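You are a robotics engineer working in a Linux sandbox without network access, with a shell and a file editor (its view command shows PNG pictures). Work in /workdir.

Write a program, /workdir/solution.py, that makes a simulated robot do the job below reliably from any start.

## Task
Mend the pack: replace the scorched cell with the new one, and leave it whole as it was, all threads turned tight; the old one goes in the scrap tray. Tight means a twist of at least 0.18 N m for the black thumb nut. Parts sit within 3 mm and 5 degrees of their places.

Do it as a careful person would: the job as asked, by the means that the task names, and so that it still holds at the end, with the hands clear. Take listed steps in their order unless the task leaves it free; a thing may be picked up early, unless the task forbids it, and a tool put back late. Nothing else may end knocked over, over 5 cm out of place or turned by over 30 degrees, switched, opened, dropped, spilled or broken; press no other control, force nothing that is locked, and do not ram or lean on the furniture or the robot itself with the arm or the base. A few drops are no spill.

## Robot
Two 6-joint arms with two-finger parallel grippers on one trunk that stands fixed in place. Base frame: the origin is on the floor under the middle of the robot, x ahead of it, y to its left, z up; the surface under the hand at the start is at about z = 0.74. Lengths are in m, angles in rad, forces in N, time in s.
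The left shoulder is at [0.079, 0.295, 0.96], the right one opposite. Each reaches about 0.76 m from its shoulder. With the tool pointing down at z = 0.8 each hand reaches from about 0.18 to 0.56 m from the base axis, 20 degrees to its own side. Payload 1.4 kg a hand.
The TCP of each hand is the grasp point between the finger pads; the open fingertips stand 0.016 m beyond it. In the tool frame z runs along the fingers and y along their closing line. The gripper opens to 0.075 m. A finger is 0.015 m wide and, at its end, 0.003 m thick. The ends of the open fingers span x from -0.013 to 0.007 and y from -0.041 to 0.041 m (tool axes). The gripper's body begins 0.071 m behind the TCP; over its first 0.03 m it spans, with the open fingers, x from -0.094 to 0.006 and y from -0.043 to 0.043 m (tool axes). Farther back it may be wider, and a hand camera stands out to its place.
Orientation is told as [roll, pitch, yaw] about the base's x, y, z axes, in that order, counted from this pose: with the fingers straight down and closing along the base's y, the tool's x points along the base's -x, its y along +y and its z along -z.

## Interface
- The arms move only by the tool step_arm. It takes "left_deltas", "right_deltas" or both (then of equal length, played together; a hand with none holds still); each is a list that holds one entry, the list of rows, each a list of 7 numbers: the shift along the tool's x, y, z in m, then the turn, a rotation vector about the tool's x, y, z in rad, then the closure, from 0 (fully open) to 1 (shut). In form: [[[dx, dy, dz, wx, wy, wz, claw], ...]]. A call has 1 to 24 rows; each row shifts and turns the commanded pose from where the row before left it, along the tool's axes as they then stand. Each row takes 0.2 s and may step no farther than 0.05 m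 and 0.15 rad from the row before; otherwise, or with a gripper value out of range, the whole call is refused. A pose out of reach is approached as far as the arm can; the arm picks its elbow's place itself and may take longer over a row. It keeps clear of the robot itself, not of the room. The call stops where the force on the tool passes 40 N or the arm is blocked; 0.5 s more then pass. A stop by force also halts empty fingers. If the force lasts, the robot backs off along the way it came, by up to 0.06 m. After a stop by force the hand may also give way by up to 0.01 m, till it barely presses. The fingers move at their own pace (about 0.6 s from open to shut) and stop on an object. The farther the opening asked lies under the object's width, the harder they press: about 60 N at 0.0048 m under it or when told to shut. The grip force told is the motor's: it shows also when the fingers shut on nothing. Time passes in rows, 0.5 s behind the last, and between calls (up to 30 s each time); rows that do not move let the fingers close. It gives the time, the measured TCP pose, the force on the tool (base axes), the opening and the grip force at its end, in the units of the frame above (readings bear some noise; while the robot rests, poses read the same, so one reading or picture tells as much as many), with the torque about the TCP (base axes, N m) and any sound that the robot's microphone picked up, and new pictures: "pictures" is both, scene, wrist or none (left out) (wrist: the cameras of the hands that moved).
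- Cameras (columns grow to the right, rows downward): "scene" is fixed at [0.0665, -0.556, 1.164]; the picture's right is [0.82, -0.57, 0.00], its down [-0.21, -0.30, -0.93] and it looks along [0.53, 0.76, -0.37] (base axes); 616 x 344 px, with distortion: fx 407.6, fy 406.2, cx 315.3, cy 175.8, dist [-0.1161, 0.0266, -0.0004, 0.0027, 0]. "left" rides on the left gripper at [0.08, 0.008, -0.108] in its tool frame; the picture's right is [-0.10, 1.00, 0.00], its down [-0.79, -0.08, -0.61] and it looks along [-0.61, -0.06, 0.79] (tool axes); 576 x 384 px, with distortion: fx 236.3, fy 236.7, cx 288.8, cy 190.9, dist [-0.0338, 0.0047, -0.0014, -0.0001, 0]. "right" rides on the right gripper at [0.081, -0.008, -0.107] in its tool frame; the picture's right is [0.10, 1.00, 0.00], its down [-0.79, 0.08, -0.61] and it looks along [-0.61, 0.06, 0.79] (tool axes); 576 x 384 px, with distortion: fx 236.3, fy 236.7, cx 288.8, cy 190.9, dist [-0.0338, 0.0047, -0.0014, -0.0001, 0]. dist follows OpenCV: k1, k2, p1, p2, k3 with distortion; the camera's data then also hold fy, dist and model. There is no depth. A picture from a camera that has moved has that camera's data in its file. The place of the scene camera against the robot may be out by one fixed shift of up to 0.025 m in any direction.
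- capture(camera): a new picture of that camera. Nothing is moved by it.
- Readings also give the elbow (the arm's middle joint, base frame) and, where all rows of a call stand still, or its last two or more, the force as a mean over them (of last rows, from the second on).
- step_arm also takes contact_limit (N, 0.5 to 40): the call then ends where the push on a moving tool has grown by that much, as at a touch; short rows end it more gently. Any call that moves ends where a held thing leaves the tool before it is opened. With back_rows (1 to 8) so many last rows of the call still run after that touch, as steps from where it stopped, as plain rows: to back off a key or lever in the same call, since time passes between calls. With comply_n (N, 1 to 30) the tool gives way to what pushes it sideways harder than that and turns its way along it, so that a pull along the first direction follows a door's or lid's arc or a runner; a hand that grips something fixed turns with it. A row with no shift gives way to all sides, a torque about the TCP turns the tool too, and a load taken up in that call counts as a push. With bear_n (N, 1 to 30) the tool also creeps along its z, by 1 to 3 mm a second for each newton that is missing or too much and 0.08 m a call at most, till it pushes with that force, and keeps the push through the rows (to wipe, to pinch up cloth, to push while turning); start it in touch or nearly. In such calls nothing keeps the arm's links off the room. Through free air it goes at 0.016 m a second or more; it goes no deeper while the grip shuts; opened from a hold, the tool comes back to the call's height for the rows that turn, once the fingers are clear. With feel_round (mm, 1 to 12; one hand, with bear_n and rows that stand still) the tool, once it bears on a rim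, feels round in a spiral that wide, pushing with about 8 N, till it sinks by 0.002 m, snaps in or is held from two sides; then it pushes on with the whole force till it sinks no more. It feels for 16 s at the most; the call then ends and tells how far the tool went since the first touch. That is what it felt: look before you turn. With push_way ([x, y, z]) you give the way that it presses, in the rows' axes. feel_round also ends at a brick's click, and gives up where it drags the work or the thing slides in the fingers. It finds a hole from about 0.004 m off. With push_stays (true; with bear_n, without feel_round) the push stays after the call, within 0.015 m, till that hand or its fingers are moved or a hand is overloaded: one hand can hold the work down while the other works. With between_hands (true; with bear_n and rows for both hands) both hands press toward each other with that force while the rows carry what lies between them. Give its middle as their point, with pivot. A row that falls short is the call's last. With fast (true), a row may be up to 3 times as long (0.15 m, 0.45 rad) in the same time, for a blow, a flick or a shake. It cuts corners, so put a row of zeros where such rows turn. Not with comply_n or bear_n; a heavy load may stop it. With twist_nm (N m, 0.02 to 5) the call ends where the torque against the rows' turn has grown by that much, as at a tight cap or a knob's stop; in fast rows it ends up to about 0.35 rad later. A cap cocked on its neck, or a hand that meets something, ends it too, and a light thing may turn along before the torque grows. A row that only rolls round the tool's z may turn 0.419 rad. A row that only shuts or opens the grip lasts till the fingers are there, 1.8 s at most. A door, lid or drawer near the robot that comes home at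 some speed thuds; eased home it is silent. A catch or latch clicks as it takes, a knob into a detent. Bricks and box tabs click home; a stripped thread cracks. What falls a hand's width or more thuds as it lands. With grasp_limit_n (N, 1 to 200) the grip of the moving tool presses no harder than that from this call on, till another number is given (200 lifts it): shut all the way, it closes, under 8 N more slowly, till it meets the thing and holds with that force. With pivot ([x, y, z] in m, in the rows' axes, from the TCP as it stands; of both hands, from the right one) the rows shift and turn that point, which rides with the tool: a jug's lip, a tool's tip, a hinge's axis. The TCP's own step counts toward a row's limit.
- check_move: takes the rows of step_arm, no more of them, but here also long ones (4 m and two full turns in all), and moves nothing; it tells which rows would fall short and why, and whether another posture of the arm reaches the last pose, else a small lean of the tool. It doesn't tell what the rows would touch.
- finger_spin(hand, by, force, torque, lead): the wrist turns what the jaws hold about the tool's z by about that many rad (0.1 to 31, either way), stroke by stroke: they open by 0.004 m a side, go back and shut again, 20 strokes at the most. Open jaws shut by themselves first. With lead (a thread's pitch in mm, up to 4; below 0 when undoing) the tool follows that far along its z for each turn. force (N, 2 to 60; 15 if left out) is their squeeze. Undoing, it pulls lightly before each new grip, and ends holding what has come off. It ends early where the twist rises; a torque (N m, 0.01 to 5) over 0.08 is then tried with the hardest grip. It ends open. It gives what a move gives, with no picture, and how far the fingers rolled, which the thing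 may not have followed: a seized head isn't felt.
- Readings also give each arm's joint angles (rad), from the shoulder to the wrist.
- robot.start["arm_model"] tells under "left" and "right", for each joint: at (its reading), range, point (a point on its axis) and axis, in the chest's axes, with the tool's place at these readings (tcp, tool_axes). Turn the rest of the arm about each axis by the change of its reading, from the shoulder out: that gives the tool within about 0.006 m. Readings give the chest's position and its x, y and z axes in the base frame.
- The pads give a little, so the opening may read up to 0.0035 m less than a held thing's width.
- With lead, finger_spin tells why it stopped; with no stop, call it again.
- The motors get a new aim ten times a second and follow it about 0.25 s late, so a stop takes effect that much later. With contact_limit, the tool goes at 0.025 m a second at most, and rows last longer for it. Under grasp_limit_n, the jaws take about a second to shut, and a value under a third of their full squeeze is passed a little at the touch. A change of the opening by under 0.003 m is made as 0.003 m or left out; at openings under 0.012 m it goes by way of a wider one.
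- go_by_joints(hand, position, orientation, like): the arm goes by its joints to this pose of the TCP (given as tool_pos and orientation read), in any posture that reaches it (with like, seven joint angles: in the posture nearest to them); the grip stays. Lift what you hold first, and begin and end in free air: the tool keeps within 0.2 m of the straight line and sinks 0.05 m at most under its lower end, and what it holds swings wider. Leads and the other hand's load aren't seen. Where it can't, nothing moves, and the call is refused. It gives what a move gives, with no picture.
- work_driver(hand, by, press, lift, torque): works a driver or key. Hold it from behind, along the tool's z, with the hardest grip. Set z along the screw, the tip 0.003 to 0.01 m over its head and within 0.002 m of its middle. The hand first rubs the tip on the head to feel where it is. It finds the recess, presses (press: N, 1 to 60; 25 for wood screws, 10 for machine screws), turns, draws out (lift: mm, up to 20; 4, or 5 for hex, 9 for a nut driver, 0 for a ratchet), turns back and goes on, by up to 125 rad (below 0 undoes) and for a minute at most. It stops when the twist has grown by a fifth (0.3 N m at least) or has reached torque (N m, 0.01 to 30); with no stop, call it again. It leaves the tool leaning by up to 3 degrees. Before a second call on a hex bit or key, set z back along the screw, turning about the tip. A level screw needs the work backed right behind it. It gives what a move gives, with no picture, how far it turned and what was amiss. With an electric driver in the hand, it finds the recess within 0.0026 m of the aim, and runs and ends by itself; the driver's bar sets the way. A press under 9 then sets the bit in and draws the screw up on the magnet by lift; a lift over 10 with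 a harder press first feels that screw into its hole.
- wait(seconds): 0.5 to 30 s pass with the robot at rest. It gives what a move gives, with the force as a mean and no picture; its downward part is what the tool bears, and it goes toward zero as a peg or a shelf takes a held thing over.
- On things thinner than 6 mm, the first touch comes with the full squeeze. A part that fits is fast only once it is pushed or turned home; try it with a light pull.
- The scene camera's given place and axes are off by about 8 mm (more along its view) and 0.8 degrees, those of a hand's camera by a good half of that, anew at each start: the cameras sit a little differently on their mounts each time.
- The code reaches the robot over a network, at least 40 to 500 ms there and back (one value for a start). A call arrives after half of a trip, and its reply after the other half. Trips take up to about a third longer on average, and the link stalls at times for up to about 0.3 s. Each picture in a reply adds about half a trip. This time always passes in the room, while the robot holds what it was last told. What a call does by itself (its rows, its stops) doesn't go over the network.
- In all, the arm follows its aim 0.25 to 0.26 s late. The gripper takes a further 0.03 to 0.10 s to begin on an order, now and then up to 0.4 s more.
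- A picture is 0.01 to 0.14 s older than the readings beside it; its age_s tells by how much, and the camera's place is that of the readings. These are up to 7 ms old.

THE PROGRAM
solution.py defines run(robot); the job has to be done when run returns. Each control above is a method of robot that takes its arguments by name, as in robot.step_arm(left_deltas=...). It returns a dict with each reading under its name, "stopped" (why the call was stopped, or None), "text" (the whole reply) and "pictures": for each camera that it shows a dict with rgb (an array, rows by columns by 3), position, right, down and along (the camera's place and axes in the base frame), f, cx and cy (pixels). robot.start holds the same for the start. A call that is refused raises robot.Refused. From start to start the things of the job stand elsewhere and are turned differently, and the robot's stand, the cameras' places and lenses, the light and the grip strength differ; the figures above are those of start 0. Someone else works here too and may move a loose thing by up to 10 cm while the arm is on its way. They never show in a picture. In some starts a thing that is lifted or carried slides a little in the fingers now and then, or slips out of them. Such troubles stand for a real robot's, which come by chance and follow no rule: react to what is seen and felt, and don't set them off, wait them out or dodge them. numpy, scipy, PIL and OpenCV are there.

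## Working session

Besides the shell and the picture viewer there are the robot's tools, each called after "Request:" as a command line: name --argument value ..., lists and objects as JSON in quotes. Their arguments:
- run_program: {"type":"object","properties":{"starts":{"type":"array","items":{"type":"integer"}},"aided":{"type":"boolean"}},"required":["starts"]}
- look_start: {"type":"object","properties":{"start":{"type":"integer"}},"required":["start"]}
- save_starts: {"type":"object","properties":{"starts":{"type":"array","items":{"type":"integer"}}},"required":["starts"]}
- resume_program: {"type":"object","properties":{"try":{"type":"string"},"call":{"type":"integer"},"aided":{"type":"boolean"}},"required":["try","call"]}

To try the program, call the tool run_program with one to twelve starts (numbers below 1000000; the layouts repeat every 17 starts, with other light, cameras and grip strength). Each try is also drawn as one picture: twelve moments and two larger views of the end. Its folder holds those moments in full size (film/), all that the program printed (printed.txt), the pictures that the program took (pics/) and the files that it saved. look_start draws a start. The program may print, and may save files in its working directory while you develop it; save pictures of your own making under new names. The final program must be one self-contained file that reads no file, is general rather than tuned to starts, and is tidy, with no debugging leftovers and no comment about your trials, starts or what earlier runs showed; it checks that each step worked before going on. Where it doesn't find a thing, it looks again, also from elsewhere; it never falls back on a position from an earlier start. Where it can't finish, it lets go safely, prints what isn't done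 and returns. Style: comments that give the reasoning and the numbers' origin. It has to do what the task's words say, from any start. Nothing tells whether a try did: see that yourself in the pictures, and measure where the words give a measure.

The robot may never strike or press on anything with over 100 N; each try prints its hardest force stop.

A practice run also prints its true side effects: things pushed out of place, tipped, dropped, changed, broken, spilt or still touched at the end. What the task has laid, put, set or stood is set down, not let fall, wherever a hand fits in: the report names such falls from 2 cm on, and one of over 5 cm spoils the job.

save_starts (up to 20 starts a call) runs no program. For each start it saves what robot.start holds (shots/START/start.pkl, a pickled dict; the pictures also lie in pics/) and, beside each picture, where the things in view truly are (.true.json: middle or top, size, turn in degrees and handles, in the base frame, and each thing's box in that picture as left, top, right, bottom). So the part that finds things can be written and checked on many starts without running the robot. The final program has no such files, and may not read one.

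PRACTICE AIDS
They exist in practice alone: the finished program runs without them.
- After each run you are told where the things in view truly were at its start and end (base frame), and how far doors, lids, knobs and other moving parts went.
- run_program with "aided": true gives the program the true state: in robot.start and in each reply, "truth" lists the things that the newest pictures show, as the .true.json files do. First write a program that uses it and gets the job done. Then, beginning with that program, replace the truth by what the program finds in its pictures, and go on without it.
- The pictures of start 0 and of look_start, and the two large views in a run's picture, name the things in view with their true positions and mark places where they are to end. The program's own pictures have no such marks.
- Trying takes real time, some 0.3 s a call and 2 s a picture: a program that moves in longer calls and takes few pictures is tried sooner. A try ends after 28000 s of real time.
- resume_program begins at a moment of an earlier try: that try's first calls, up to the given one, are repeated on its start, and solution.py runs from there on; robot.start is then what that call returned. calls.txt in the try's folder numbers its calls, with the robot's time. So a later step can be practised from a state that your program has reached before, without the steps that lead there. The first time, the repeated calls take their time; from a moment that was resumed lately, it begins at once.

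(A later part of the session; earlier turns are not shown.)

```bash
cd /workdir; cat src/g_job.py
```

```text
# ---------------------------------------------------------------- the job

PITCH = 1 * MM
NUT_FREE = NUT_SEAT + 5.8 * MM  # a nut leaves its thread here, still 2.5 mm down over the stud's tip
# The tilted hand turns a nut about the upright, between the yaws `low` and `high`, and goes back with open jaws.
Strokes = namedtuple("Strokes", "arm tilt low high")


class Job(Handler):
    """The steps of the job. Each goes by the state that it finds, so that it can be taken up again at any point."""

    old_cell = None

    def plan_strokes(self, nut):
        """The arm and tilt with the longest stroke at this nut."""
        yaws, relief, plans = np.arange(-200, 201, 5) * DEG, self.relief(nut), []
        for arm in self.arms:
            for tilt in np.arange(20, 46, 5) * DEG:
                hands = tool_pose(apply(nut.seat, NUT.grip * Z), yaws, tilt)
                fine = self.room(arm, NUT, hands, relief, up([0, 16 * MM])) > 0.08
                ends = np.flatnonzero(np.diff(np.r_[0, fine, 0])).reshape(-1, 2)
                for first, last in ends:
                    span = min(yaws[last - 1] - yaws[first], 180 * DEG)
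                    middle = (yaws[last - 1] + yaws[first]) / 2
                    merit = span - 1.5 * abs(tilt - 25 * DEG) - 20 * DEG * (arm is not self.arm)
                    plans.append((merit, Strokes(arm, tilt, middle - span / 2, middle + span / 2)))
        plans = [plan for plan in plans if plan[1].high - plan[1].low > 30 * DEG]
        if not plans:
            raise Unfinished(f"neither arm can turn the {nut.name}")
        return max(plans, key=lambda plan: plan[0])[1]

    @staticmethod
    def at_nut(nut, strokes, yaw, rise=0):
        """The hand round the nut at this yaw, raised by `rise`."""
        return up(nut.floor - NUT_SEAT + rise) @ tool_pose(apply(nut.seat, NUT.grip * Z), yaw, strokes.tilt)

    def on_stud(self, nut, height):
        """Notes that the nut is on its stud. There it may be on the thread, and is never just carried off."""
        nut.holder, nut.seated, self.arm.held = None, True, None
        nut.floor = float(np.clip(height, NUT_SEAT, NUT_FREE))
        nut.pose = up(nut.floor - NUT_SEAT) @ nut.seat

    def nut_height(self, nut):
        """Looks at a nut on its stud and returns its height as seen."""
        if not self.look(nut, 0.4, 0):
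            raise Mishap(f"the {nut.name} doesn't show on its stud")
        height = nut.pose[2, 3]
        self.on_stud(nut, nut.floor)
        return height

    def reach_nut(self, nut, strokes, first, other):
        """Brings the open jaws round the nut at the yaw `first`, with looks over the whole stroke from `other`."""
        if strokes.arm is not self.arm:
            self.use(strokes.arm)
        for yaw in (other, (first + other) / 2, first):
            self.travel(self.at_nut(nut, strokes, yaw))
            self.look()
        self.arm.play(self.arm.pause(1, NUT.opening))
        self.arm.move(self.at_nut(nut, strokes, first))

    def stroke(self, nut, strokes, start, end, **options):
        """Shuts the jaws on the nut and turns it, following its thread. Returns whether a twist stopped it."""
        arm = self.arm
        arm.wound[:] = 0
        arm.settle(self.at_nut(nut, strokes, start), [GRIP], 1 * MM)
        arm.play(arm.pause(1, 0), grasp_limit_n=NUT.force)
        if abs(arm.width - NUT.width) > 4 * MM:
            arm.play(arm.pause(1, NUT.opening))
            raise Mishap(f"the fingers missed the {nut.name}")
        yaws = np.linspace(start, end, 25)
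        rises = np.clip(nut.floor + (yaws - start) / TURN * PITCH, NUT_SEAT, NUT_FREE) - nut.floor
        stopped = arm.play(arm.rows(self.at_nut(nut, strokes, yaws, rises), 0.01), **options)
        self.on_stud(nut, nut.floor + (self.yaw(start) - start) / TURN * PITCH)
        return stopped

    def yaw(self, near):
        """The hand's yaw, within half a turn of `near`."""
        jaws = self.arm.tool[:3, 1]
        return near + (np.arctan2(-jaws[0], jaws[1]) - near + np.pi) % TURN - np.pi

    def go_back(self, nut, strokes, start):
        """Opens the jaws and takes them round the nut to the start of the next stroke."""
        arm = self.arm
        yaws = np.linspace(np.clip(self.yaw((strokes.low + strokes.high) / 2), strokes.low, strokes.high), start, 25)
        arm.play(arm.pause(3, NUT.opening) + arm.rows(self.at_nut(nut, strokes, yaws)))

    def unscrew(self, nut):
        """Turns the nut off its thread, and ends holding it."""
        strokes = self.plan_strokes(nut)
        span = strokes.high - strokes.low
        self.reach_nut(nut, strokes, strokes.low, strokes.high)
        # The last stroke straddles the thread's end, so that the nut isn't let go once it is free.
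        turning = max((NUT_FREE + 0.2 * MM - nut.floor) / PITCH * TURN - span / 2, 0)
        count = int(np.ceil(turning / span))
        for index, sweep in enumerate([turning / max(count, 1)] * count + [span] * int(np.ceil(3 * TURN / span))):
            if index % 4 == 0 or index >= count - 1:
                self.nut_height(nut)
            self.stroke(nut, strokes, strokes.low, strokes.low + sweep)
            if index >= count and self.lift_off(nut):
                return
            self.go_back(nut, strokes, strokes.low)
        raise Unfinished(f"the {nut.name} doesn't come off")

    def lift_off(self, nut):
        """Raises the gripped nut a little. If the pack comes along, it is still on its thread and is put back."""
        arm, start = self.arm, self.arm.tool
        self.rise(start, 7 * MM)
        picture = arm.picture()
        self.hold(nut, start)
        # The pack's end may have risen with it, so this view is left loose and isn't learnt from.
        doubt = nut.doubt(inv(nut.pose) @ pose(GRIP), spread((1.5, 0.5, 1.5), 1))
        fit = self.fit(picture, {nut: (nut.pose, doubt)}, unsteady=spread(1.5, 1))
        if fit.shows(1) and (inv(fit.view) @ fit.pose(1))[2, 3] > NUT_FREE + 2 * MM:
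            self.rise(up(7 * MM) @ start, NUT.draw - 5 * MM)
            self.look()
            return True
        self.on_stud(nut, NUT_FREE)
        arm.move(start, 0.005)
        return False

    def start_nut(self, nut):
        """Puts the nut on its stud and turns it onto the thread before it is let go."""
        stud, tip = nut.seat[:3, 3], up(NUT_FREE - NUT_SEAT) @ nut.seat
        goal = self.fetch(nut, Goals(tip[None], 0, np.vstack([up([0, NUT.draw]), turn(np.array([-45, -90]) * DEG, Z, stud)])))
        arm = self.arm
        self.insert(nut, goal)
        hands = up(-1.5 * MM) @ turn(np.arange(0, -121, -5) * DEG, Z, stud) @ goal @ inv(nut.pose)
        self.on_stud(nut, NUT_FREE - 0.3 * MM)
        hands = hands[np.logical_and.accumulate(arm.solve(hands)[1] > 0.05)]
        arm.play((arm.rows(hands, 0.008) if len(hands) else []) + arm.pause(2))
        arm.play(arm.pause(1, NUT.opening))
        self.nut_height(nut)

    def screw_on(self, nut):
        """Runs the nut down and turns it tight."""
        if not nut.seated:
            self.start_nut(nut)
        strokes = self.plan_strokes(nut)
        span = strokes.high - strokes.low
        self.reach_nut(nut, strokes, strokes.high, strokes.low)
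        for index in range(int(9 * TURN / span)):
            if index % 4 == 0:
                seen = self.nut_height(nut)
                if abs(seen - nut.floor) > 1 * MM:
                    self.on_stud(nut, seen)
            if self.stroke(nut, strokes, strokes.high, strokes.low, twist_nm=0.3) and self.is_tight(nut, strokes):
                self.arm.play(self.arm.pause(1, NUT.opening))
                if self.nut_height(nut) < NUT_SEAT + 1.2 * MM:
                    return self.on_stud(nut, NUT_SEAT)
                self.unscrew(nut)
                raise Mishap(f"the {nut.name} jammed above the cover")
            self.go_back(nut, strokes, strokes.high)
        raise Unfinished(f"the {nut.name} doesn't get tight")

    def is_tight(self, nut, strokes):
        """Turns the gripped nut on by small steps, and tells whether the twist at rest gets to 0.38 N m.

        That is the 0.18 asked for and 0.2 for the joints' friction in the reading. The jaws slip at about 0.55.
        """
        arm = self.arm
        yaw = self.yaw((strokes.low + strokes.high) / 2)
        for yaw in np.arange(yaw - 3 * DEG, max(yaw - 30 * DEG, strokes.low - 4 * DEG), -4 * DEG):
            arm.play(arm.rows(self.at_nut(nut, strokes, yaw)) + arm.pause(3))
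            if arm.twist > 0.38:
                return True
        return False

    def take_off(self, part):
        """Takes a part off the pack and stands it upright on the mat."""
        if part.shape is NUT and part.seated:
            self.unscrew(part)
        if part.holder or part.seated or part.floor > 1 * MM or part.pose[2, 2] < 0.9:
            yaws = np.array([0] if part.shape.is_round else [0, -20, 20]) * DEG
            self.set_down(part, self.fetch(part, self.clearings(part, part.shape.rests[0], yaws, 20, 30 * MM)))

    def find_scorched(self):
        """Tells the scorched cell from the others by its colours."""
        for lookout in ((-60, 0, 150, 0, 25), (-60, 40, 150, -30, 25), (-70, -40, 170, 20, 15)):
            self.visit(lookout)
            odds = np.array([self.sight.agreement(SCORCHED_CELL, cell.pose) - self.sight.agreement(GOOD_CELL, cell.pose) for cell in self.cells])
            if (odds > 0).sum() == 1:
                cell = self.old_cell = self.cells[odds.argmax()]
                cell.name, cell.shape, self.new_cell.seat = "scorched cell", SCORCHED_CELL, cell.seat
                return
        raise Mishap("no one cell looks scorched")

    def in_tray(self, cell):
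        return not cell.holder and (np.abs(apply(inv(self.tray.pose), cell.middle)) < np.array([45, 65, 45]) * MM).all()

    def scrap(self):
        """Stands the scorched cell in the scrap tray."""
        cell = self.old_cell
        if not self.in_tray(cell):
            spots = np.array([(x, y, 4) for x in (-20, 0, 20) for y in (-40, -20, 0, 20, 40)]) * MM
            places = pose(apply(self.tray.shape.laid(self.tray.pose, 0), spots))
            self.set_down(cell, self.fetch(cell, Goals(places, -norm(spots, axis=1), up([0, 45 * MM]))), into=self.tray)
        if not self.in_tray(cell):
            raise Mishap("the scorched cell isn't in the tray")
        self.things.remove(cell)

    def is_home(self, part):
        """Whether the part lies in its seat: within 3 mm of it, the play that it has there, and fully down."""
        points = np.vstack([part.shape.keys, part.shape.middle])
        off = apply(part.pose, points) - apply(part.seat, points)
        return norm(off[:, :2], axis=1).max() < 3 * MM and np.abs(off[:, 2]).max() < 1.5 * MM

    def put_back(self, part):
        """Brings a cell, the strip or the cover into its seat."""
        if part.holder or not self.is_home(part):
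            self.insert(part, self.fetch(part, Goals(part.seat[None], 0, up([0, part.shape.draw]))))
            self.let_go(part.seat[2, 3])
        if not self.is_home(part):
            raise Mishap(f"the {part.name} isn't down in its seat")
        part.pose, part.seated = part.shape.laid(part.pose, part.seat[2, 3]), True

    def recover(self, thing):
        """Finds a missing thing. Nothing can lie this near its seat but in it, or for a nut on its stud."""
        self.find(thing)
        off = None if thing.seat is None else thing.middle - apply(thing.seat, thing.shape.middle)
        thing.seated = off is not None and norm(off[:2]) < 8 * MM and abs(off[2]) < 7.5 * MM and thing.pose[2, 2] > 0.9
        if thing.seated and thing.shape is NUT:
            self.on_stud(thing, thing.pose[2, 3])
        elif thing.seated:
            thing.pose, thing.floor = thing.seat, thing.seat[2, 3]

    def steps(self):
        """The job in its order: what is to be done, the method that does it, and the part for that."""
        return [("look over the bench", self.survey),
                *((f"take off the {part.name}", self.take_off, part) for part in (*self.nuts, self.cover, self.strip)),
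                ("find the scorched cell", self.find_scorched), ("put the scorched cell in the tray", self.scrap),
                *((f"put in the {part.name}", self.put_back, part) for part in (self.new_cell, self.strip, self.cover)),
                *((f"screw on the {nut.name}", self.screw_on, nut) for nut in self.nuts[::-1]),
                ("make sure that the first nut is still tight", self.screw_on, self.nuts[1])]

    def persist(self, what, step, *parts):
        """Does a step of the job, taking it up again after a mishap, once all things are found again."""
        for _ in range(8):
            try:
                for thing in self.lost() if self.sight else []:
                    self.recover(thing)
                return step(*parts)
            except Mishap as mishap:
                print(f"While trying to {what}: {mishap}.")
                if not self.arm.held:
                    self.arm.play(self.arm.pause(1, max(self.arm.width, NUT.opening)))
        raise Unfinished("it went wrong eight times")

    def retire(self):
        """Puts down what is still held, and takes the hands away."""
        if self.arm.held:
            self.shed(self.arm.held)
        for arm in sorted(self.arms, key=lambda arm: arm is not self.arm):
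            self.route(arm, arm.home)


def run(robot):
    job = Job(robot)
    steps = job.steps()
    try:
        while steps:
            job.persist(*steps[0])
            del steps[0]
        print("The pack is mended.")
    except Unfinished as reason:
        print(f"Stopped, as {reason}. Not done: {'; '.join(step[0] for step in steps)}.")
    for _ in range(3):
        try:
            return job.retire()
        except Mishap as mishap:
            print(f"While taking the hands away: {mishap}.")
```

```bash
cd /workdir; cat src/f_hands.py
```

```text
# ---------------------------------------------------------------- picking and placing

# Where a part is to go: the poses that will do, a bonus for each, and the motions (in the bench frame)
# that the hand must be able to make from there.
Goals = namedtuple("Goals", "places bonus motions")
LIFT = up([0, 30 * MM])
TOUCH = 6.5  # N; on the way down, the joints' friction alone reads up to 4
REGRASP = 0.06  # the merit that one more putting down and picking up is worth


class Handler(Bench):
    """Moves parts about. A hand pose's merit is mainly the room, in rad, that it leaves the arm's joints."""

    def room(self, arm, shape, hands, relief, motions):
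        """The joints' room at these hand poses and through the motions; -1 where the hand would touch something."""
        flat = hands.reshape(-1, 4, 4)
        room = np.full(len(flat), -1.0)
        at = np.flatnonzero((flat[:, 2, 2] < -np.cos(shape.slant)) & (np.abs(flat[:, 2, 1]) < 0.3))  # pointing down, jaws about level
        at = at[relief.gap(flat[at], BODY_POINTS, 10 * MM) > 8 * MM]
        at = at[relief.gap(flat[at], np.vstack([finger_points(shape.opening), finger_points(shape.width)]), 3 * MM) > 1.5 * MM]
        room[at] = np.inf
        for motion in motions:
            room[at] = np.minimum(room[at], arm.solve(motion @ flat[at])[1])
            at = at[room[at] > 0]
        # A near miss counts like a cramped joint.
        room[at] = np.minimum(room[at], np.maximum(0.12, 10 * relief.gap(flat[at], BODY_POINTS, 20 * MM)))
        return room.reshape(hands.shape[:-2])

    def rate(self, arm, part, goals, grasps):
        """The merit of handling a part at each goal, in each of its spins, by each grasp."""
        hands = (goals.places[:, None] @ part.shape.spins)[:, :, None] @ grasps
        room = self.room(arm, part.shape, hands, self.relief(part), goals.motions)
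        # At a tilt of 25 degrees a finger's wedge stands upright; from the front the camera sees the most.
        taste = -0.1 * np.abs(hands[..., 2, 0] + np.sin(25 * DEG)) - 0.3 * np.abs(hands[..., 2, 1]) - 0.03 * hands[..., 0, 0]
        merit = np.minimum(room, 0.25) + taste - 0.03 * (arm is not self.arm) + np.reshape(goals.bonus, (-1, 1, 1))
        return np.where(room > 0.06, merit, -np.inf)

    def space(self, part, places):
        """How far the part would be, at these poses, from anything but bare mat."""
        free = self.bare & (self.relief(part).within(Relief.CELL) == 0)
        free = cv2.distanceTransform(free.astype(np.uint8), cv2.DIST_L2, 5) * Relief.CELL
        return free[Relief.cells(apply(places, part.shape.sparse))].min(-1)

    def clearings(self, part, rest, yaws, count, apart):
        """The best few places on the mat before the pack where the part can be put down in this rest."""
        spots = Relief.spots(10 * MM, (0.3, 0.4))
        spots = spots[(spots[:, 0] < -0.06) & (norm(spots[:, :2] - part.nook, axis=1) < 0.3)]
        places = pose(spots)[:, None] @ turn(yaws) @ rest
        space = self.space(part, places)
        bonus = np.where(space > 15 * MM, 3 * np.minimum(space - 35 * MM, 0), -np.inf) - 0.5 * norm(spots[:, :2] - part.nook, axis=1)[:, None]
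        best, chosen = bonus.max(1), []
        while len(chosen) < count and best.max() > -np.inf:
            chosen.append(best.argmax())
            best[norm(spots - spots[chosen[-1]], axis=1) < apart] = -np.inf
        fine = bonus[chosen] > -np.inf
        return Goals(places[chosen][fine], bonus[chosen][fine], LIFT)

    def detours(self, part, direct):
        """Ways to a goal by putting the part down and taking it anew, from the merits of the direct ones.

        Returns the merit of each arm's each grasp, and the places to put it down with the merit of going on.
        """
        shape = part.shape
        halts = [self.clearings(part, halt, np.arange(0, 360 if halt[2, 2] < 0.99 else 1, 30) * DEG, 5, 80 * MM) for halt in shape.halts]
        halts = Goals(np.vstack([halt.places for halt in halts]), 0, LIFT)
        settled = halts._replace(places=np.reshape([shape.laid(place, 0) for place in halts.places], (-1, 4, 4)))
        puts, picks = (np.array([self.rate(arm, part, goals, shape.grasps).max(1) for arm in self.arms])  # arm, halt, grasp
                       for goals in (halts, settled))
        held = direct
        for _ in range(3):
            onward = np.minimum(picks, held[:, None]).max((0, 2), initial=-np.inf) - REGRASP
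            held = np.maximum(direct, np.minimum(puts, onward[:, None]).max(1, initial=-np.inf))
        return held, halts, onward

    def direct(self, part, goals):
        """For each arm and grasp, the merit of the best goal."""
        return np.array([self.rate(arm, part, goals, part.shape.grasps).max((0, 1), initial=-np.inf) for arm in self.arms])

    def choose_grasp(self, part, goals):
        """The arm, and the tool's pose on the part, by which it is best brought to one of the goals."""
        shape = part.shape
        # A lying cell may be taken askew, since the closing jaws turn it square to them.
        skews = np.arange(-30, 31, 10) * DEG if shape.width * 2 < shape.size and abs(part.pose[2, 2]) < 0.5 else np.zeros(1)
        places = turn(skews, Z, apply(part.pose, shape.grip * Z)) @ part.pose
        here = Goals(places, -0.5 * np.abs(skews), up([0, shape.draw if part.seated else 30 * MM]))
        picks = np.array([self.rate(arm, part, here, shape.grasps) for arm in self.arms])  # arm, skew, spin, grasp
        picks[:, skews != 0] -= np.where(shape.unusual, np.inf, 0)
        held = self.direct(part, goals)
        if np.minimum(picks.max((1, 2)), held).max() < 0:
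            held = self.detours(part, held)[0]
        # The weaker end decides, and the other breaks ties.
        held = held[:, None, None]
        merit = np.minimum(picks, held) + 0.1 * (picks + held) - 0.1 * shape.unusual
        if merit.max() == -np.inf:
            self.travel(tool_pose(part.middle, 0, 25 * DEG), roughly=True)
            self.watch(part, 3, 3)
            raise Mishap(f"no grasp brings the {part.name} to its place")
        arm, skew, spin, grasp = np.unravel_index(merit.argmax(), merit.shape)
        return self.arms[arm], inv(part.pose) @ places[skew] @ shape.spins[spin] @ shape.grasps[grasp]

    def fetch(self, part, goals):
        """Gets the part into a hand so that it can be brought to one of the goals, and returns that one."""
        for _ in range(4):
            arm, grasp = (part.holder, None) if part.holder else self.choose_grasp(part, goals)
            if arm is not self.arm:
                self.use(arm)
            if not part.holder:
                self.pick(part, grasp)
            goal = self.best_goal(part, goals)
            if goal is not None:
                return goal
            _, halts, onward = self.detours(part, self.direct(part, goals))
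            halt = self.best_goal(part, halts, onward)
            if halt is None:
                self.shed(part)
            else:
                self.set_down(part, halt)
        raise Mishap(f"the {part.name} doesn't come to lie right")

    def best_goal(self, part, goals, onward=np.inf):
        """The best of the goals for the part as it is held, or None."""
        merit, onward = self.rate(self.arm, part, goals, inv(part.pose)[None])[..., 0], np.reshape(onward, (-1, 1))
        merit = np.minimum(merit, onward) + 0.1 * merit
        if merit.max(initial=-np.inf) == -np.inf:
            return None
        place, spin = np.unravel_index(merit.argmax(), merit.shape)
        return goals.places[place] @ part.shape.spins[spin]

    def watch(self, thing, shift, angle):
        """Looks at a thing, which has to be where it was."""
        if not self.look(thing, shift, angle):
            raise Mishap(f"the {thing.name} isn't where it was")
        for other in self.lost():
            self.spot(other)
            if other.missing:
                raise Mishap(f"the {other.name} isn't where it was")

    def pick(self, part, grasp):
        """Takes the part by this grasp, looking all the way down, and draws it clear."""
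        arm, shape = self.arm, part.shape
        leeway = 1 if part.seated else 3
        self.travel(up(28 * MM) @ part.pose @ grasp)
        arm.play(arm.pause(1, shape.opening))
        self.watch(part, leeway, leeway)
        if not part.seated:
            now, flipped = (self.sight.agreement(shape, part.pose @ flip) for flip in (shape.flips[0], shape.flips[-1]))
            if flipped > now + 0.1:
                part.pose = part.pose @ shape.flips[-1]
                raise Mishap(f"the {part.name} is the other way round")
            if self.room(arm, shape, part.pose @ grasp, self.relief(part), LIFT[:1]) < 0:
                raise Mishap(f"the {part.name} needs another grasp")
        for height in (28 * MM, 0):  # at the first, the fingertips are just above the part
            arm.move(up(height) @ part.pose @ grasp)
            self.watch(part, 1.5, 1.5)
            arm.settle(part.pose @ grasp if height == 0 else up(height) @ part.pose @ grasp, [GRIP], 2.5 * MM if height else 1 * MM)
        arm.play(arm.pause(1, 0), grasp_limit_n=shape.force)
        if abs(arm.width - shape.width) > 4 * MM:
            arm.play(arm.pause(1, shape.opening))
            raise Mishap(f"the fingers missed the {part.name}")
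        start, seated = arm.tool, part.seated
        self.hold(part, start)
        self.rise(start, shape.draw if seated else 15 * MM)
        self.look()
        # A part that has slid toward the fingertips may fall on the way, so it is put back and taken anew.
        origin = start @ inv(part.grasp)
        if norm(apply(part.pose @ part.grasp, GRIP) - GRIP) > 4 * MM:
            self.lower(origin, np.arange(self.height_over(origin) - 2 * MM, -10 * MM, -2 * MM))
            if self.height_over(origin) < 3 * MM:
                self.let_go(part.floor)
                part.seated = seated
                raise Mishap(f"the {part.name} slid in the fingers")
            self.rise(arm.tool, 10 * MM)

    def hold(self, part, hand):
        """Notes that the jaws, at this pose, have shut on the part, which centres it and sets it square between them."""
        place = inv(hand) @ part.pose
        middle = apply(place, apply(inv(place), GRIP) * Z)
        square = turn(np.arcsin(place[1, 2]), unit(np.cross(Y, place[:3, 2])), middle)
        part.pose = part.taken = pose(-middle * Y) @ square @ place
        part.holder, part.grasp, part.seated, self.arm.held = self.arm, inv(part.pose), False, part

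    def rise(self, start, height):
        """Raises the hand straight up from this pose, in steps that keep it from dragging the pack sideways."""
        arm = self.arm
        for step in np.linspace(0, height, int(np.ceil(height / (9 * MM))) + 1)[1:]:
            arm.correct(arm.sideways(start, GRIP), 0.5)
            arm.move(up(step) @ start, 0.005)

    def height_over(self, goal):
        """How high the held part is over its goal."""
        part = self.arm.held
        return (apply(self.arm.tool @ part.pose, part.shape.middle) - apply(goal, part.shape.middle))[2]

    def lower(self, goal, heights, limit=TOUCH):
        """Aims the held part at these heights over its goal in turn, till it is down or pushes with `limit`.

        Returns whether it went through them freely. The arm pushes with 1.5 to 6 N for each mm that it is held back.
        """
        arm, part = self.arm, self.arm.held
        hand = goal @ inv(part.pose)
        for height in heights:
            arm.correct(arm.sideways(hand, apply(part.pose, part.shape.middle)), 0.5)
            arm.move(up(height) @ hand, 0.005)
            if arm.push > limit:
                arm.move(up(height + arm.push / 4 * MM) @ hand, 0.005)
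                return False
            if self.height_over(goal) < -0.7 * MM:
                return False
        return True

    def let_go(self, floor):
        """Opens the jaws and sees that the part stays put."""
        arm, part = self.arm, self.arm.held
        part.pose, part.floor, part.holder, arm.held = part.shape.laid(arm.tool @ part.pose, floor), floor, None, None
        arm.play(arm.pause(1, part.shape.opening))
        self.watch(part, 2, 2)

    def set_down(self, part, goal, into=None):
        """Stands the held part on the mat, or in the tray `into`."""
        arm = self.arm
        self.travel(goal @ inv(part.pose))
        for height in (30 * MM, 10 * MM):
            if into:
                before = into.middle
                self.watch(into, 3, 2)
                goal = pose((into.middle - before) * [1, 1, 0]) @ goal
            else:
                self.look()
            if self.lost() or not into and self.space(part, goal) < 8 * MM:
                raise Mishap(f"the place for the {part.name} isn't free")
            if self.room(arm, part.shape, goal @ inv(part.pose), self.relief(), LIFT[:1]) < 0:
                raise Mishap(f"the {part.name} has shifted in the fingers")
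            arm.move(up(height) @ goal @ inv(part.pose))
        self.lower(goal, np.r_[6, np.arange(3, -11, -1.5)] * MM)
        if self.height_over(goal) > 7 * MM:
            raise Mishap(f"something is in the way of the {part.name}")
        self.let_go(apply(goal, part.shape.points)[:, 2].min())

    def shed(self, part):
        """The last resort for a part that sits badly in the jaws: it is let go where it, or a finger, touches the mat."""
        part.pose = inv(part.grasp)
        yaws = np.arange(0, 360, 30) * DEG
        for rest in part.shape.rests:
            goal = self.best_goal(part, self.clearings(part, rest, yaws, 20, 30 * MM))
            if goal is not None:
                self.travel(goal @ part.grasp)
                self.arm.move(up(40 * MM) @ goal @ part.grasp)
                self.lower(goal, np.arange(38, -11, -2) * MM)
                return self.let_go(0)
        raise Mishap(f"there is no place to put the {part.name} down")

    def insert(self, part, goal):
        """Lowers the held part into the pack until it bears on its seat."""
        arm, shape = self.arm, part.shape

        def hand(height, offset=(0, 0, 0)):
            return pose(offset) @ up(height) @ goal @ inv(part.pose)

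        # What is held hides much of the pack, so the first look is taken from a little aside.
        self.travel(hand(shape.draw, -45 * MM * X), roughly=True)
        self.look()
        self.travel(hand(0))
        self.look()
        if self.room(arm, shape, hand(0), self.relief(), up([0, shape.draw])) < 0.02:
            raise Mishap(f"the {part.name} has shifted in the fingers")
        over = shape.entry + 7 * MM
        if shape.draw > over + 10 * MM:  # a cell first passes between its neighbours, with 4 mm to spare
            arm.move(hand(shape.draw + 3 * MM))
            arm.settle(hand(shape.draw + 3 * MM), apply(part.pose, shape.keys), 1.2 * MM, level=True)
            if not self.lower(goal, np.arange(shape.draw, over, -4 * MM)):
                raise Mishap(f"the {part.name} doesn't pass")
        # A picture tells the least along its line of sight, so the retries go that way first.
        ahead, aside = unit(hand(0)[:3, 0] * [1, 1, 0]), hand(0)[:3, 1]
        for a, b in ((0, 0), (1, 0), (-1, 0), (0, 1), (0, -1), (2, 0), (-2, 0), (0, 0)):
            offset = (a * ahead + b * aside) * 1.1 * MM
            arm.move(hand(over, offset), 0.005)
            arm.wound[:] = 0
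            self.look()
            arm.move(hand(shape.entry + 1.5 * MM, offset), 0.003)
            arm.settle(hand(shape.entry + 1.5 * MM, offset), apply(part.pose, shape.keys), 0.5 * MM, level=True)
            place = pose(offset) @ goal
            # Once it is well inside, a snug fit is given a firm push, though not one that slides it in the jaws.
            if self.lower(place, shape.entry - np.arange(0, 10, 1.5) * MM) and self.height_over(goal) < shape.entry - 4 * MM:
                self.lower(place, np.arange(shape.entry - 12 * MM, 4 * MM, -3.5 * MM), 20)
                self.lower(place, np.arange(3, -12, -1.5) * MM, 20)
            self.look()
            if self.height_over(goal) < min(3 * MM, shape.entry / 2):
                return
        raise Mishap(f"the {part.name} doesn't go in")
```

```bash
cd /workdir; cat src/e_bench.py
```

```text
# ---------------------------------------------------------------- knowing the bench

class Thing:
    """A body and what is known of it. Its pose is told in the bench frame, or in its holder's tool frame.

    seat: its place in the pack. While it is seated there, it is a landmark.
    nook: where on the mat it is best put aside, so that the others find room too.
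    grasp: the tool's pose on it when the jaws shut. taken: its pose in the jaws since then, or since it last slid.
    """

    def __init__(self, name, shape, seat=None, nook=(-100, 100)):
        self.name, self.shape, self.seat, self.nook = name, shape, seat, np.array(nook) * MM
        self.pose, self.floor = seat, 0 if seat is None else seat[2, 3]
        self.seated, self.missing = seat is not None, seat is None
        self.holder = self.grasp = self.taken = None

    @property
    def middle(self):
        return apply(self.pose, self.shape.middle)

    def guess(self, shift, angle):
        """Its likely pose on its floor, and the covariance of that for this leeway in mm and degrees."""
        place, firm = self.shape.laid(self.pose, self.floor), 0.7
        change = log(inv(self.pose) @ place)
        if norm(change[:3]) > 5 * MM or norm(change[3:]) > 8 * DEG:  # it is leaning on something
            place, firm = self.pose, 3
        return place, self.doubt(inv(place) @ pose(self.middle), spread((shift, shift, firm), (firm, firm, angle)))

    def doubt(self, frame, covariance):
        """A covariance, told about a frame in the thing's own, in its own axes. A round thing's spin is left alone."""
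        carry = adjoint(frame)
        carry[5] *= not self.shape.is_round
        return carry @ covariance @ carry.T


class Relief:
    """How high these things stand over each cell of the bench."""

    CELL, HALF = 2.5 * MM, 240
    FLOOR = np.stack(np.meshgrid(*[np.arange(-HALF, HALF + 1) * CELL] * 2, [0], indexing="ij"), axis=-1)[:, :, 0]

    def __init__(self, things):
        points = np.vstack([apply(thing.pose, thing.shape.points) for thing in things])
        self.heights, self.widened = np.zeros(self.FLOOR.shape[:2], np.float32), {}
        np.maximum.at(self.heights, self.cells(points), points[:, 2])

    @staticmethod
    def spots(step, reach):
        """A grid of points on the mat, as far out along x and y as `reach`."""
        return np.stack(np.meshgrid(*(np.arange(-end, end, step) for end in reach), 0.0), axis=-1).reshape(-1, 3)

    @classmethod
    def cells(cls, points):
        at = np.clip(np.rint(points[..., :2] / cls.CELL).astype(int) + cls.HALF, 0, 2 * cls.HALF)
        return at[..., 0], at[..., 1]

    def within(self, margin):
        """The greatest height within this margin of each cell."""
        if margin not in self.widened:
            disc = cv2.getStructuringElement(cv2.MORPH_ELLIPSE, (2 * round(margin / self.CELL) + 1,) * 2)
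            self.widened[margin] = cv2.dilate(self.heights, disc)
        return self.widened[margin]

    def gap(self, frames, points, margin, floor=0):
        """For each frame, the least height of its points over whatever stands within the margin."""
        heights, gaps = np.maximum(self.within(margin), floor), []
        for some in np.array_split(frames, len(frames) // 1000 + 1):
            moved = apply(some, points)
            gaps.append((moved[..., 2] - heights[self.cells(moved)]).min(-1))
        return np.concatenate(gaps)


def finger_points(opening):
    return np.vstack([FINGER_POINTS[side] + side * opening / 2 * Y for side in (-1, 1)])


def arch(heights):
    """The lowest arch over a row of heights."""
    ramps = 0.05 * np.linspace(-1, 1, 101)[:, None] ** 3 * np.arange(len(heights))
    return ((heights - ramps).max(1, keepdims=True) + ramps).min(0)


# The left hand's lookouts (x, y, z in mm, yaw and tilt in degrees); the right one's are their mirror images.
# Between them they show the mat all round the pack, and they turn each joint far enough to tell its errors.
LOOKOUTS = ((-130, 20, 200, 0, 5), (-70, -110, 190, -15, 30), (-10, 90, 180, -85, 22), (-70, 170, 180, 30, 15))
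FAR_LOOKOUTS = ((-170, 250, 200, 0, 0), (20, 290, 180, -70, 15), (-200, -100, 200, -30, 0), (20, -60, 180, -75, 35))
# These are told in the base frame. They stay over the bench's near edge and well above the pack's height.
FIRST_VIEWS = tuple((260, y, 1020, yaw, tilt) for y, yaw, tilt in
                    ((140, -10, 25), (80, -35, 25), (250, -30, 20), (140, 25, 25), (100, 0, 10), (0, -20, 20)))
SIGHTED = 0.28  # the merit from which a sighting counts; a thing in plain view gets 0.35 to 0.8


class Bench:
    """What is on the bench, kept up to date from the hands' pictures, and safe ways for the hands over it."""

    def __init__(self, robot):
        self.arms = [Arm(robot, "left"), Arm(robot, "right")]
        self.fixture, self.base = Thing("fixture", FIXTURE, pose()), Thing("base", BASE, pose())
        self.cells = [Thing("cell", GOOD_CELL, pose((0, y * MM, CELL_SEAT))) for y in SOCKETS]
        self.strip = Thing("contact strip", STRIP, up(STRIP_SEAT), (-100, 0))
        self.cover = Thing("cover", COVER, up(COVER_SEAT), (-170, 0))
        self.nuts = [Thing(side + " nut", NUT, pose((0, y * MM, NUT_SEAT)), (-100, 1.7 * y)) for side, y in zip(("left", "right"), STUDS)]
        self.tray, self.new_cell = Thing("scrap tray", TRAY), Thing("new cell", GOOD_CELL)
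        self.leaflet, self.holder = self.scenery = Thing("leaflet", LEAFLET), Thing("cell holder", HOLDER)  # only to be kept clear of
        self.things = [self.fixture, self.base, *self.cells, self.strip, self.cover, *self.nuts, *self.scenery, self.tray, self.new_cell]
        self.bare = np.zeros(Relief.FLOOR.shape[:2], bool)  # where the mat showed when last seen
        self.arm, self.sight = self.arms[0], None  # the arm at work, and its last picture

    def relief(self, without=None):
        return Relief([thing for thing in self.things if not (thing.missing or thing.holder or thing is without)])

    # ------------------------------------------------------------ looking

    def bodies(self, sought):
        """The known things, and them and the hand as bodies; those in `sought` numbered, at the poses it gives."""
        arm, numbers = self.arm, {thing: k + 1 for k, thing in enumerate(sought)}
        things = [thing for thing in self.things if thing in sought or not thing.missing and thing.holder in (None, arm)]
        bodies = []
        for thing in things:
            place, rides = sought[thing][0] if thing in sought else thing.pose, thing.holder is arm
            number = numbers.get(thing, 0 if thing.seated else None)
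            bodies.append(Body(thing.shape.solids, inv(arm.mount) @ place if rides else place, rides, number))
        return things, bodies + arm.hand() + [Body(MAT, pose(), False, None)]

    def fit(self, picture, sought, unsteady=0):
        """Fits the view, and the things in `sought`, which gives a pose and a covariance for each."""
        view, doubt, _ = self.arm.view()
        # The bench frame goes with the pack's base. That has some play on its fixture, and the cover has on the base.
        loose = {self.fixture: (pose(), spread((0.5, 0.5, 0.2), (0.1, 0.1, 0.2)) + unsteady)}
        if self.cover.seated and self.cover not in sought:
            loose[self.cover] = self.cover.seat, spread((0.7, 0.7, 0.3), (0.15, 0.6, 0.4))
        sought = {**sought, **loose}
        return Fit(picture, view, self.bodies(sought)[1], [doubt + unsteady] + [doubt for _, doubt in sought.values()])

    def fit_with_held(self, picture, sought):
        """Fits these things and the held part, with ever more leeway for that until its outline is found."""
        part, number, best = self.arm.held, len(sought) + 1, None
        for shift, angle in ((0.6, 1), (4, 7), (9, 20)):
            # The jaws leave it free to slide and turn in their own plane only.
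            doubt = part.doubt(inv(part.taken) @ pose(GRIP), spread((shift, 0.4, shift), (0.7 + angle / 8, angle, 0.7 + angle / 8)))
            fit = self.fit(picture, {**sought, part: (part.taken, doubt)})
            slid = fit.shift[6 * number:6 * number + 6]
            strained = slid @ np.linalg.pinv(doubt, hermitian=True) @ slid > 12
            merit = fit.quality(number) - 0.1 * strained - 0.02 * shift
            if best is None or merit > best[0]:
                best = merit, fit, shift
            if merit > 0.65 and not strained:
                break
        merit, fit, shift = best
        if merit > 0.3:
            part.pose = self.arm.mount @ fit.pose(number)
            part.taken = part.pose if shift > 1 else part.taken
        return fit

    def look(self, thing=None, shift=2, angle=2):
        """Takes a picture and learns all it can from it. Returns whether `thing` is within this leeway of its place."""
        arm = self.arm
        picture = arm.picture()
        sought = {thing: thing.guess(shift, angle)} if thing else {}
        fit = self.fit_with_held(picture, sought) if arm.held else self.fit(picture, sought)
        if thing and not fit.shows(1):
            thing.missing = True
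            fit = self.fit(picture, {})
        elif thing:
            thing.pose, thing.missing = fit.pose(1), False
        if fit.found.sum() > 0.4 * fit.due.sum() or fit.due.sum() < 20:
            arm.learn(fit.shift[:6], fit.doubt[:6, :6])
        self.take_stock(picture, thing)
        return thing is not None and not thing.missing

    def take_stock(self, picture, checked):
        """Notes where the mat is bare, and misses the loose things in whose places it shows."""
        things, bodies = self.bodies({})
        sight = self.sight = Sight(picture, self.arm.view()[0], bodies)
        for index, thing in enumerate(things):
            own = (sight.owner == index) & (sight.depth > 0)
            if not (thing.seated or thing.holder or thing is checked) and own.sum() >= 15 and sight.mat[own].mean() > 0.65:
                thing.missing = True
        in_sight = cv2.erode(((sight.owner == len(bodies) - 1) & (sight.depth > 0) & (sight.depth < 0.5)).astype(np.uint8), np.ones((5, 5)))
        at, seen = sight.find(Relief.FLOOR)
        self.bare = np.where(seen & (in_sight[at] > 0), sight.mat[at], self.bare)

    def spot(self, thing, sight=None, beat=SIGHTED):
        """Searches a picture, by default the last, for a thing. A sighting counts if its merit beats the one given.

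        Returns the merit: the likeness in colour times the share of outline found, less for a far or partial view.
        """
        sight, shape, was_missing = sight or self.sight, thing.shape, thing.missing
        thing.missing = True
        others = sight.hand + [body._replace(number=None) for body in self.bodies({})[1] if not body.rides]
        sight, thing.missing = Sight(sight.picture, sight.view, others), was_missing
        spots = Relief.spots(max(shape.size / 20, 5 * MM), (0.35, 0.6))
        spots[:, 2] = self.relief(thing).within(Relief.CELL)[Relief.cells(spots)]
        guesses = sight.scan(shape, spots[spots[:, 2] < 0.1], np.arange(0, 360, 15) * DEG)
        # What slips from the fingers may also have stayed where it was, or have dropped into its seat.
        for guess in guesses + [place for place in (thing.pose, thing.seat) if place is not None]:
            leeway = 2 + shape.size / MM / 40
            doubt = thing.doubt(inv(guess) @ pose(apply(guess, shape.middle)), spread((leeway, leeway, 1.5), (1.5, 1.5, 5)))
            fit = Fit(sight.picture, sight.view, others + [Body(shape.solids, guess, False, 1)], [spread(0.01, 0.01), doubt])
            place = max((fit.pose(1) @ flip for flip in shape.flips), key=lambda place: sight.agreement(shape, place))
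            merit = sight.likeness(shape, place, pose()[None])[0] * fit.found[1] / (fit.due[1] + 15)
            if fit.shows(1) and merit > beat:
                beat, thing.pose, thing.missing = merit, place, False
                thing.floor = apply(guess, shape.points)[:, 2].min()
        return beat

    def go_to(self, lookout, frame=pose()):
        x, y, z, yaw, tilt = lookout
        side = self.arm.side
        self.travel(frame @ tool_pose(np.array([x, side * y, z]) * MM, side * yaw * DEG, tilt * DEG), roughly=True)
        if self.arm.claw and not self.arm.held:
            self.arm.play(self.arm.pause(1, OPEN))

    def visit(self, lookout):
        self.go_to(lookout)
        self.look()
        return self.sight

    def find(self, thing):
        """Searches for a missing thing: from where the hand is, then from both hands' lookouts, nearest first."""
        self.travel(self.arm.tool, roughly=True)
        self.look()
        last = thing.nook if thing.pose is None else thing.middle[:2]
        for arm in sorted(self.arms, key=lambda arm: arm is not self.arm):
            for lookout in sorted(LOOKOUTS + FAR_LOOKOUTS, key=lambda at: norm(np.array([at[0], arm.side * at[1]]) * MM - last)):
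                self.spot(thing)
                if not thing.missing:
                    return
                self.use(arm)
                self.visit(lookout)
        self.spot(thing)
        if thing.missing:
            raise Unfinished(f"the {thing.name} is nowhere to be seen")

    def lost(self):
        return [thing for thing in self.things if thing.missing and thing not in self.scenery]

    def find_pack(self, pack):
        """Searches the present view for the whole pack, and ties this arm's bench frame to it."""
        arm = self.arm
        picture, view = arm.picture(), arm.view()[0]
        # Until then the camera's pitch is off by some degrees, so the pack may seem to hover or to be sunk.
        others = arm.hand() + [Body(MAT, up(-0.1), False, None)]
        spots = Relief.spots(12.5 * MM, (0.25, 0.4))
        guesses = Sight(picture, view, others).scan(pack, spots, np.arange(-80, 81, 10) * DEG, rise=20 * MM)
        doubts = [spread(0.01, 0.01), spread((6, 6, 10), 4)]
        fits = [Fit(picture, view, others + [Body(pack.solids, guess, False, 1)], doubts) for guess in guesses]
        fits = [fit for fit in fits if fit.quality(1) > 0.6 and fit.found[1] > 100]
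        if fits:
            arm.tie(view @ max(fits, key=lambda fit: fit.quality(1)).pose(1))
        return bool(fits)

    def find_leaflet(self, sights):
        """Places the leaflet behind the pack so that these pictures show the mat before its foot, and not on it."""
        points = np.array([(x, y, max(x, 0) * np.tan(60 * DEG)) for x in (-20, -6, 4, 12) for y in range(-200, 201, 25)]) * MM
        grid = np.stack(np.meshgrid(np.arange(60, 280, 6), np.arange(-300, 301, 15), 0), axis=-1).reshape(-1, 1, 3)
        places = (pose(grid * MM) @ turn(np.arange(-30, 31, 3) * DEG)).reshape(-1, 4, 4)
        right, wrong = np.zeros((2, len(places)))
        for sight in sights:
            at, seen = sight.find(apply(places, points))
            fits = sight.mat[at] == (points[:, 0] < 0)
            right, wrong = right + (seen & fits).sum(1), wrong + (seen & ~fits).sum(1)
        best = (right - 2 * wrong).argmax()
        if right[best] > 4 * wrong[best]:
            self.leaflet.pose, self.leaflet.missing = places[best], False

    def survey(self):
        """Finds the pack from afar, has each arm find its own fingers and the pack from near, and searches the bench."""
        pack = Shape([solid.moved(thing.pose) for thing in self.things if thing.seated for solid in thing.shape.solids])
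        left, right = self.arms
        self.use(left)
        for view in FIRST_VIEWS:
            self.go_to(view, inv(left.bench))
            if self.find_pack(pack):
                break
        else:
            raise Unfinished("the pack is nowhere to be seen")
        right.bench, sights = left.bench, []
        for arm in self.arms:
            self.use(arm)
            for lookout in LOOKOUTS + FAR_LOOKOUTS:
                self.go_to(lookout)
                if arm.find_fingers() and self.find_pack(pack):
                    break
            else:
                raise Unfinished(f"the {arm.name} hand doesn't see its fingers and the pack")
            sights += [self.visit(lookout) for lookout in LOOKOUTS]
        self.find_leaflet(sights)
        for thing in (self.holder, self.tray, self.new_cell):
            merit = SIGHTED
            for sight in sights:
                merit = self.spot(thing, sight, merit)

    # ------------------------------------------------------------ travelling

    def use(self, arm):
        """Puts this arm to work, and the other out of its way."""
        for other in self.arms:
            if other is not arm and np.abs(other.joints - other.home).max() > 0.1:
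                self.route(other, other.home)
        self.arm = arm

    def travel(self, goal, roughly=False):
        """Takes the hand to the lowest safe place straight over a goal; with `roughly`, over the nearest in reach."""
        end, room = self.arm.solve(goal, spare=0.12 * roughly)
        if room < 0 and not roughly:
            raise Mishap(f"a pose is out of the {self.arm.name} arm's reach")
        self.route(self.arm, end)

    def route(self, arm, end):
        """Goes straight up, and along the joints' direct way to these readings, arched over what is in the way."""
        relief = self.relief()
        points = np.vstack([finger_points(arm.width), BODY_POINTS] + ([apply(arm.held.pose, arm.held.shape.sparse)] if arm.held else []))
        path = np.linspace(arm.joints, end, 40)
        direct = poses = arm.true_pose(path)[0]
        lift = np.zeros(len(path))
        for _ in range(6):
            # It stays 12 mm above a cell's height everywhere, since a loose thing may have been moved.
            short = 12 * MM - relief.gap(poses, points, 15 * MM, floor=65 * MM)
            if short.max() < 3 * MM:
                break
            lift = arch(np.maximum(lift + short, 0))
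            path = arm.solve(up(lift) @ direct, path)[0]
            poses = arm.true_pose(path)[0]
        else:
            raise Mishap(f"the {arm.name} arm has no clear way")
        # The arm trails its aim by a quarter of a second: a row at rest keeps it from cutting the corner.
        rows = arm.rows_by_joints(path[:1], 0.02) + arm.pause() if lift[0] > 3 * MM else []
        arm.play(rows + arm.rows_by_joints(path, 0.03 if arm.held else 0.04))
        arm.wound[:] = 0
        arm.correct(poses[-1], 0.4)
        arm.wound[:] = 0
```

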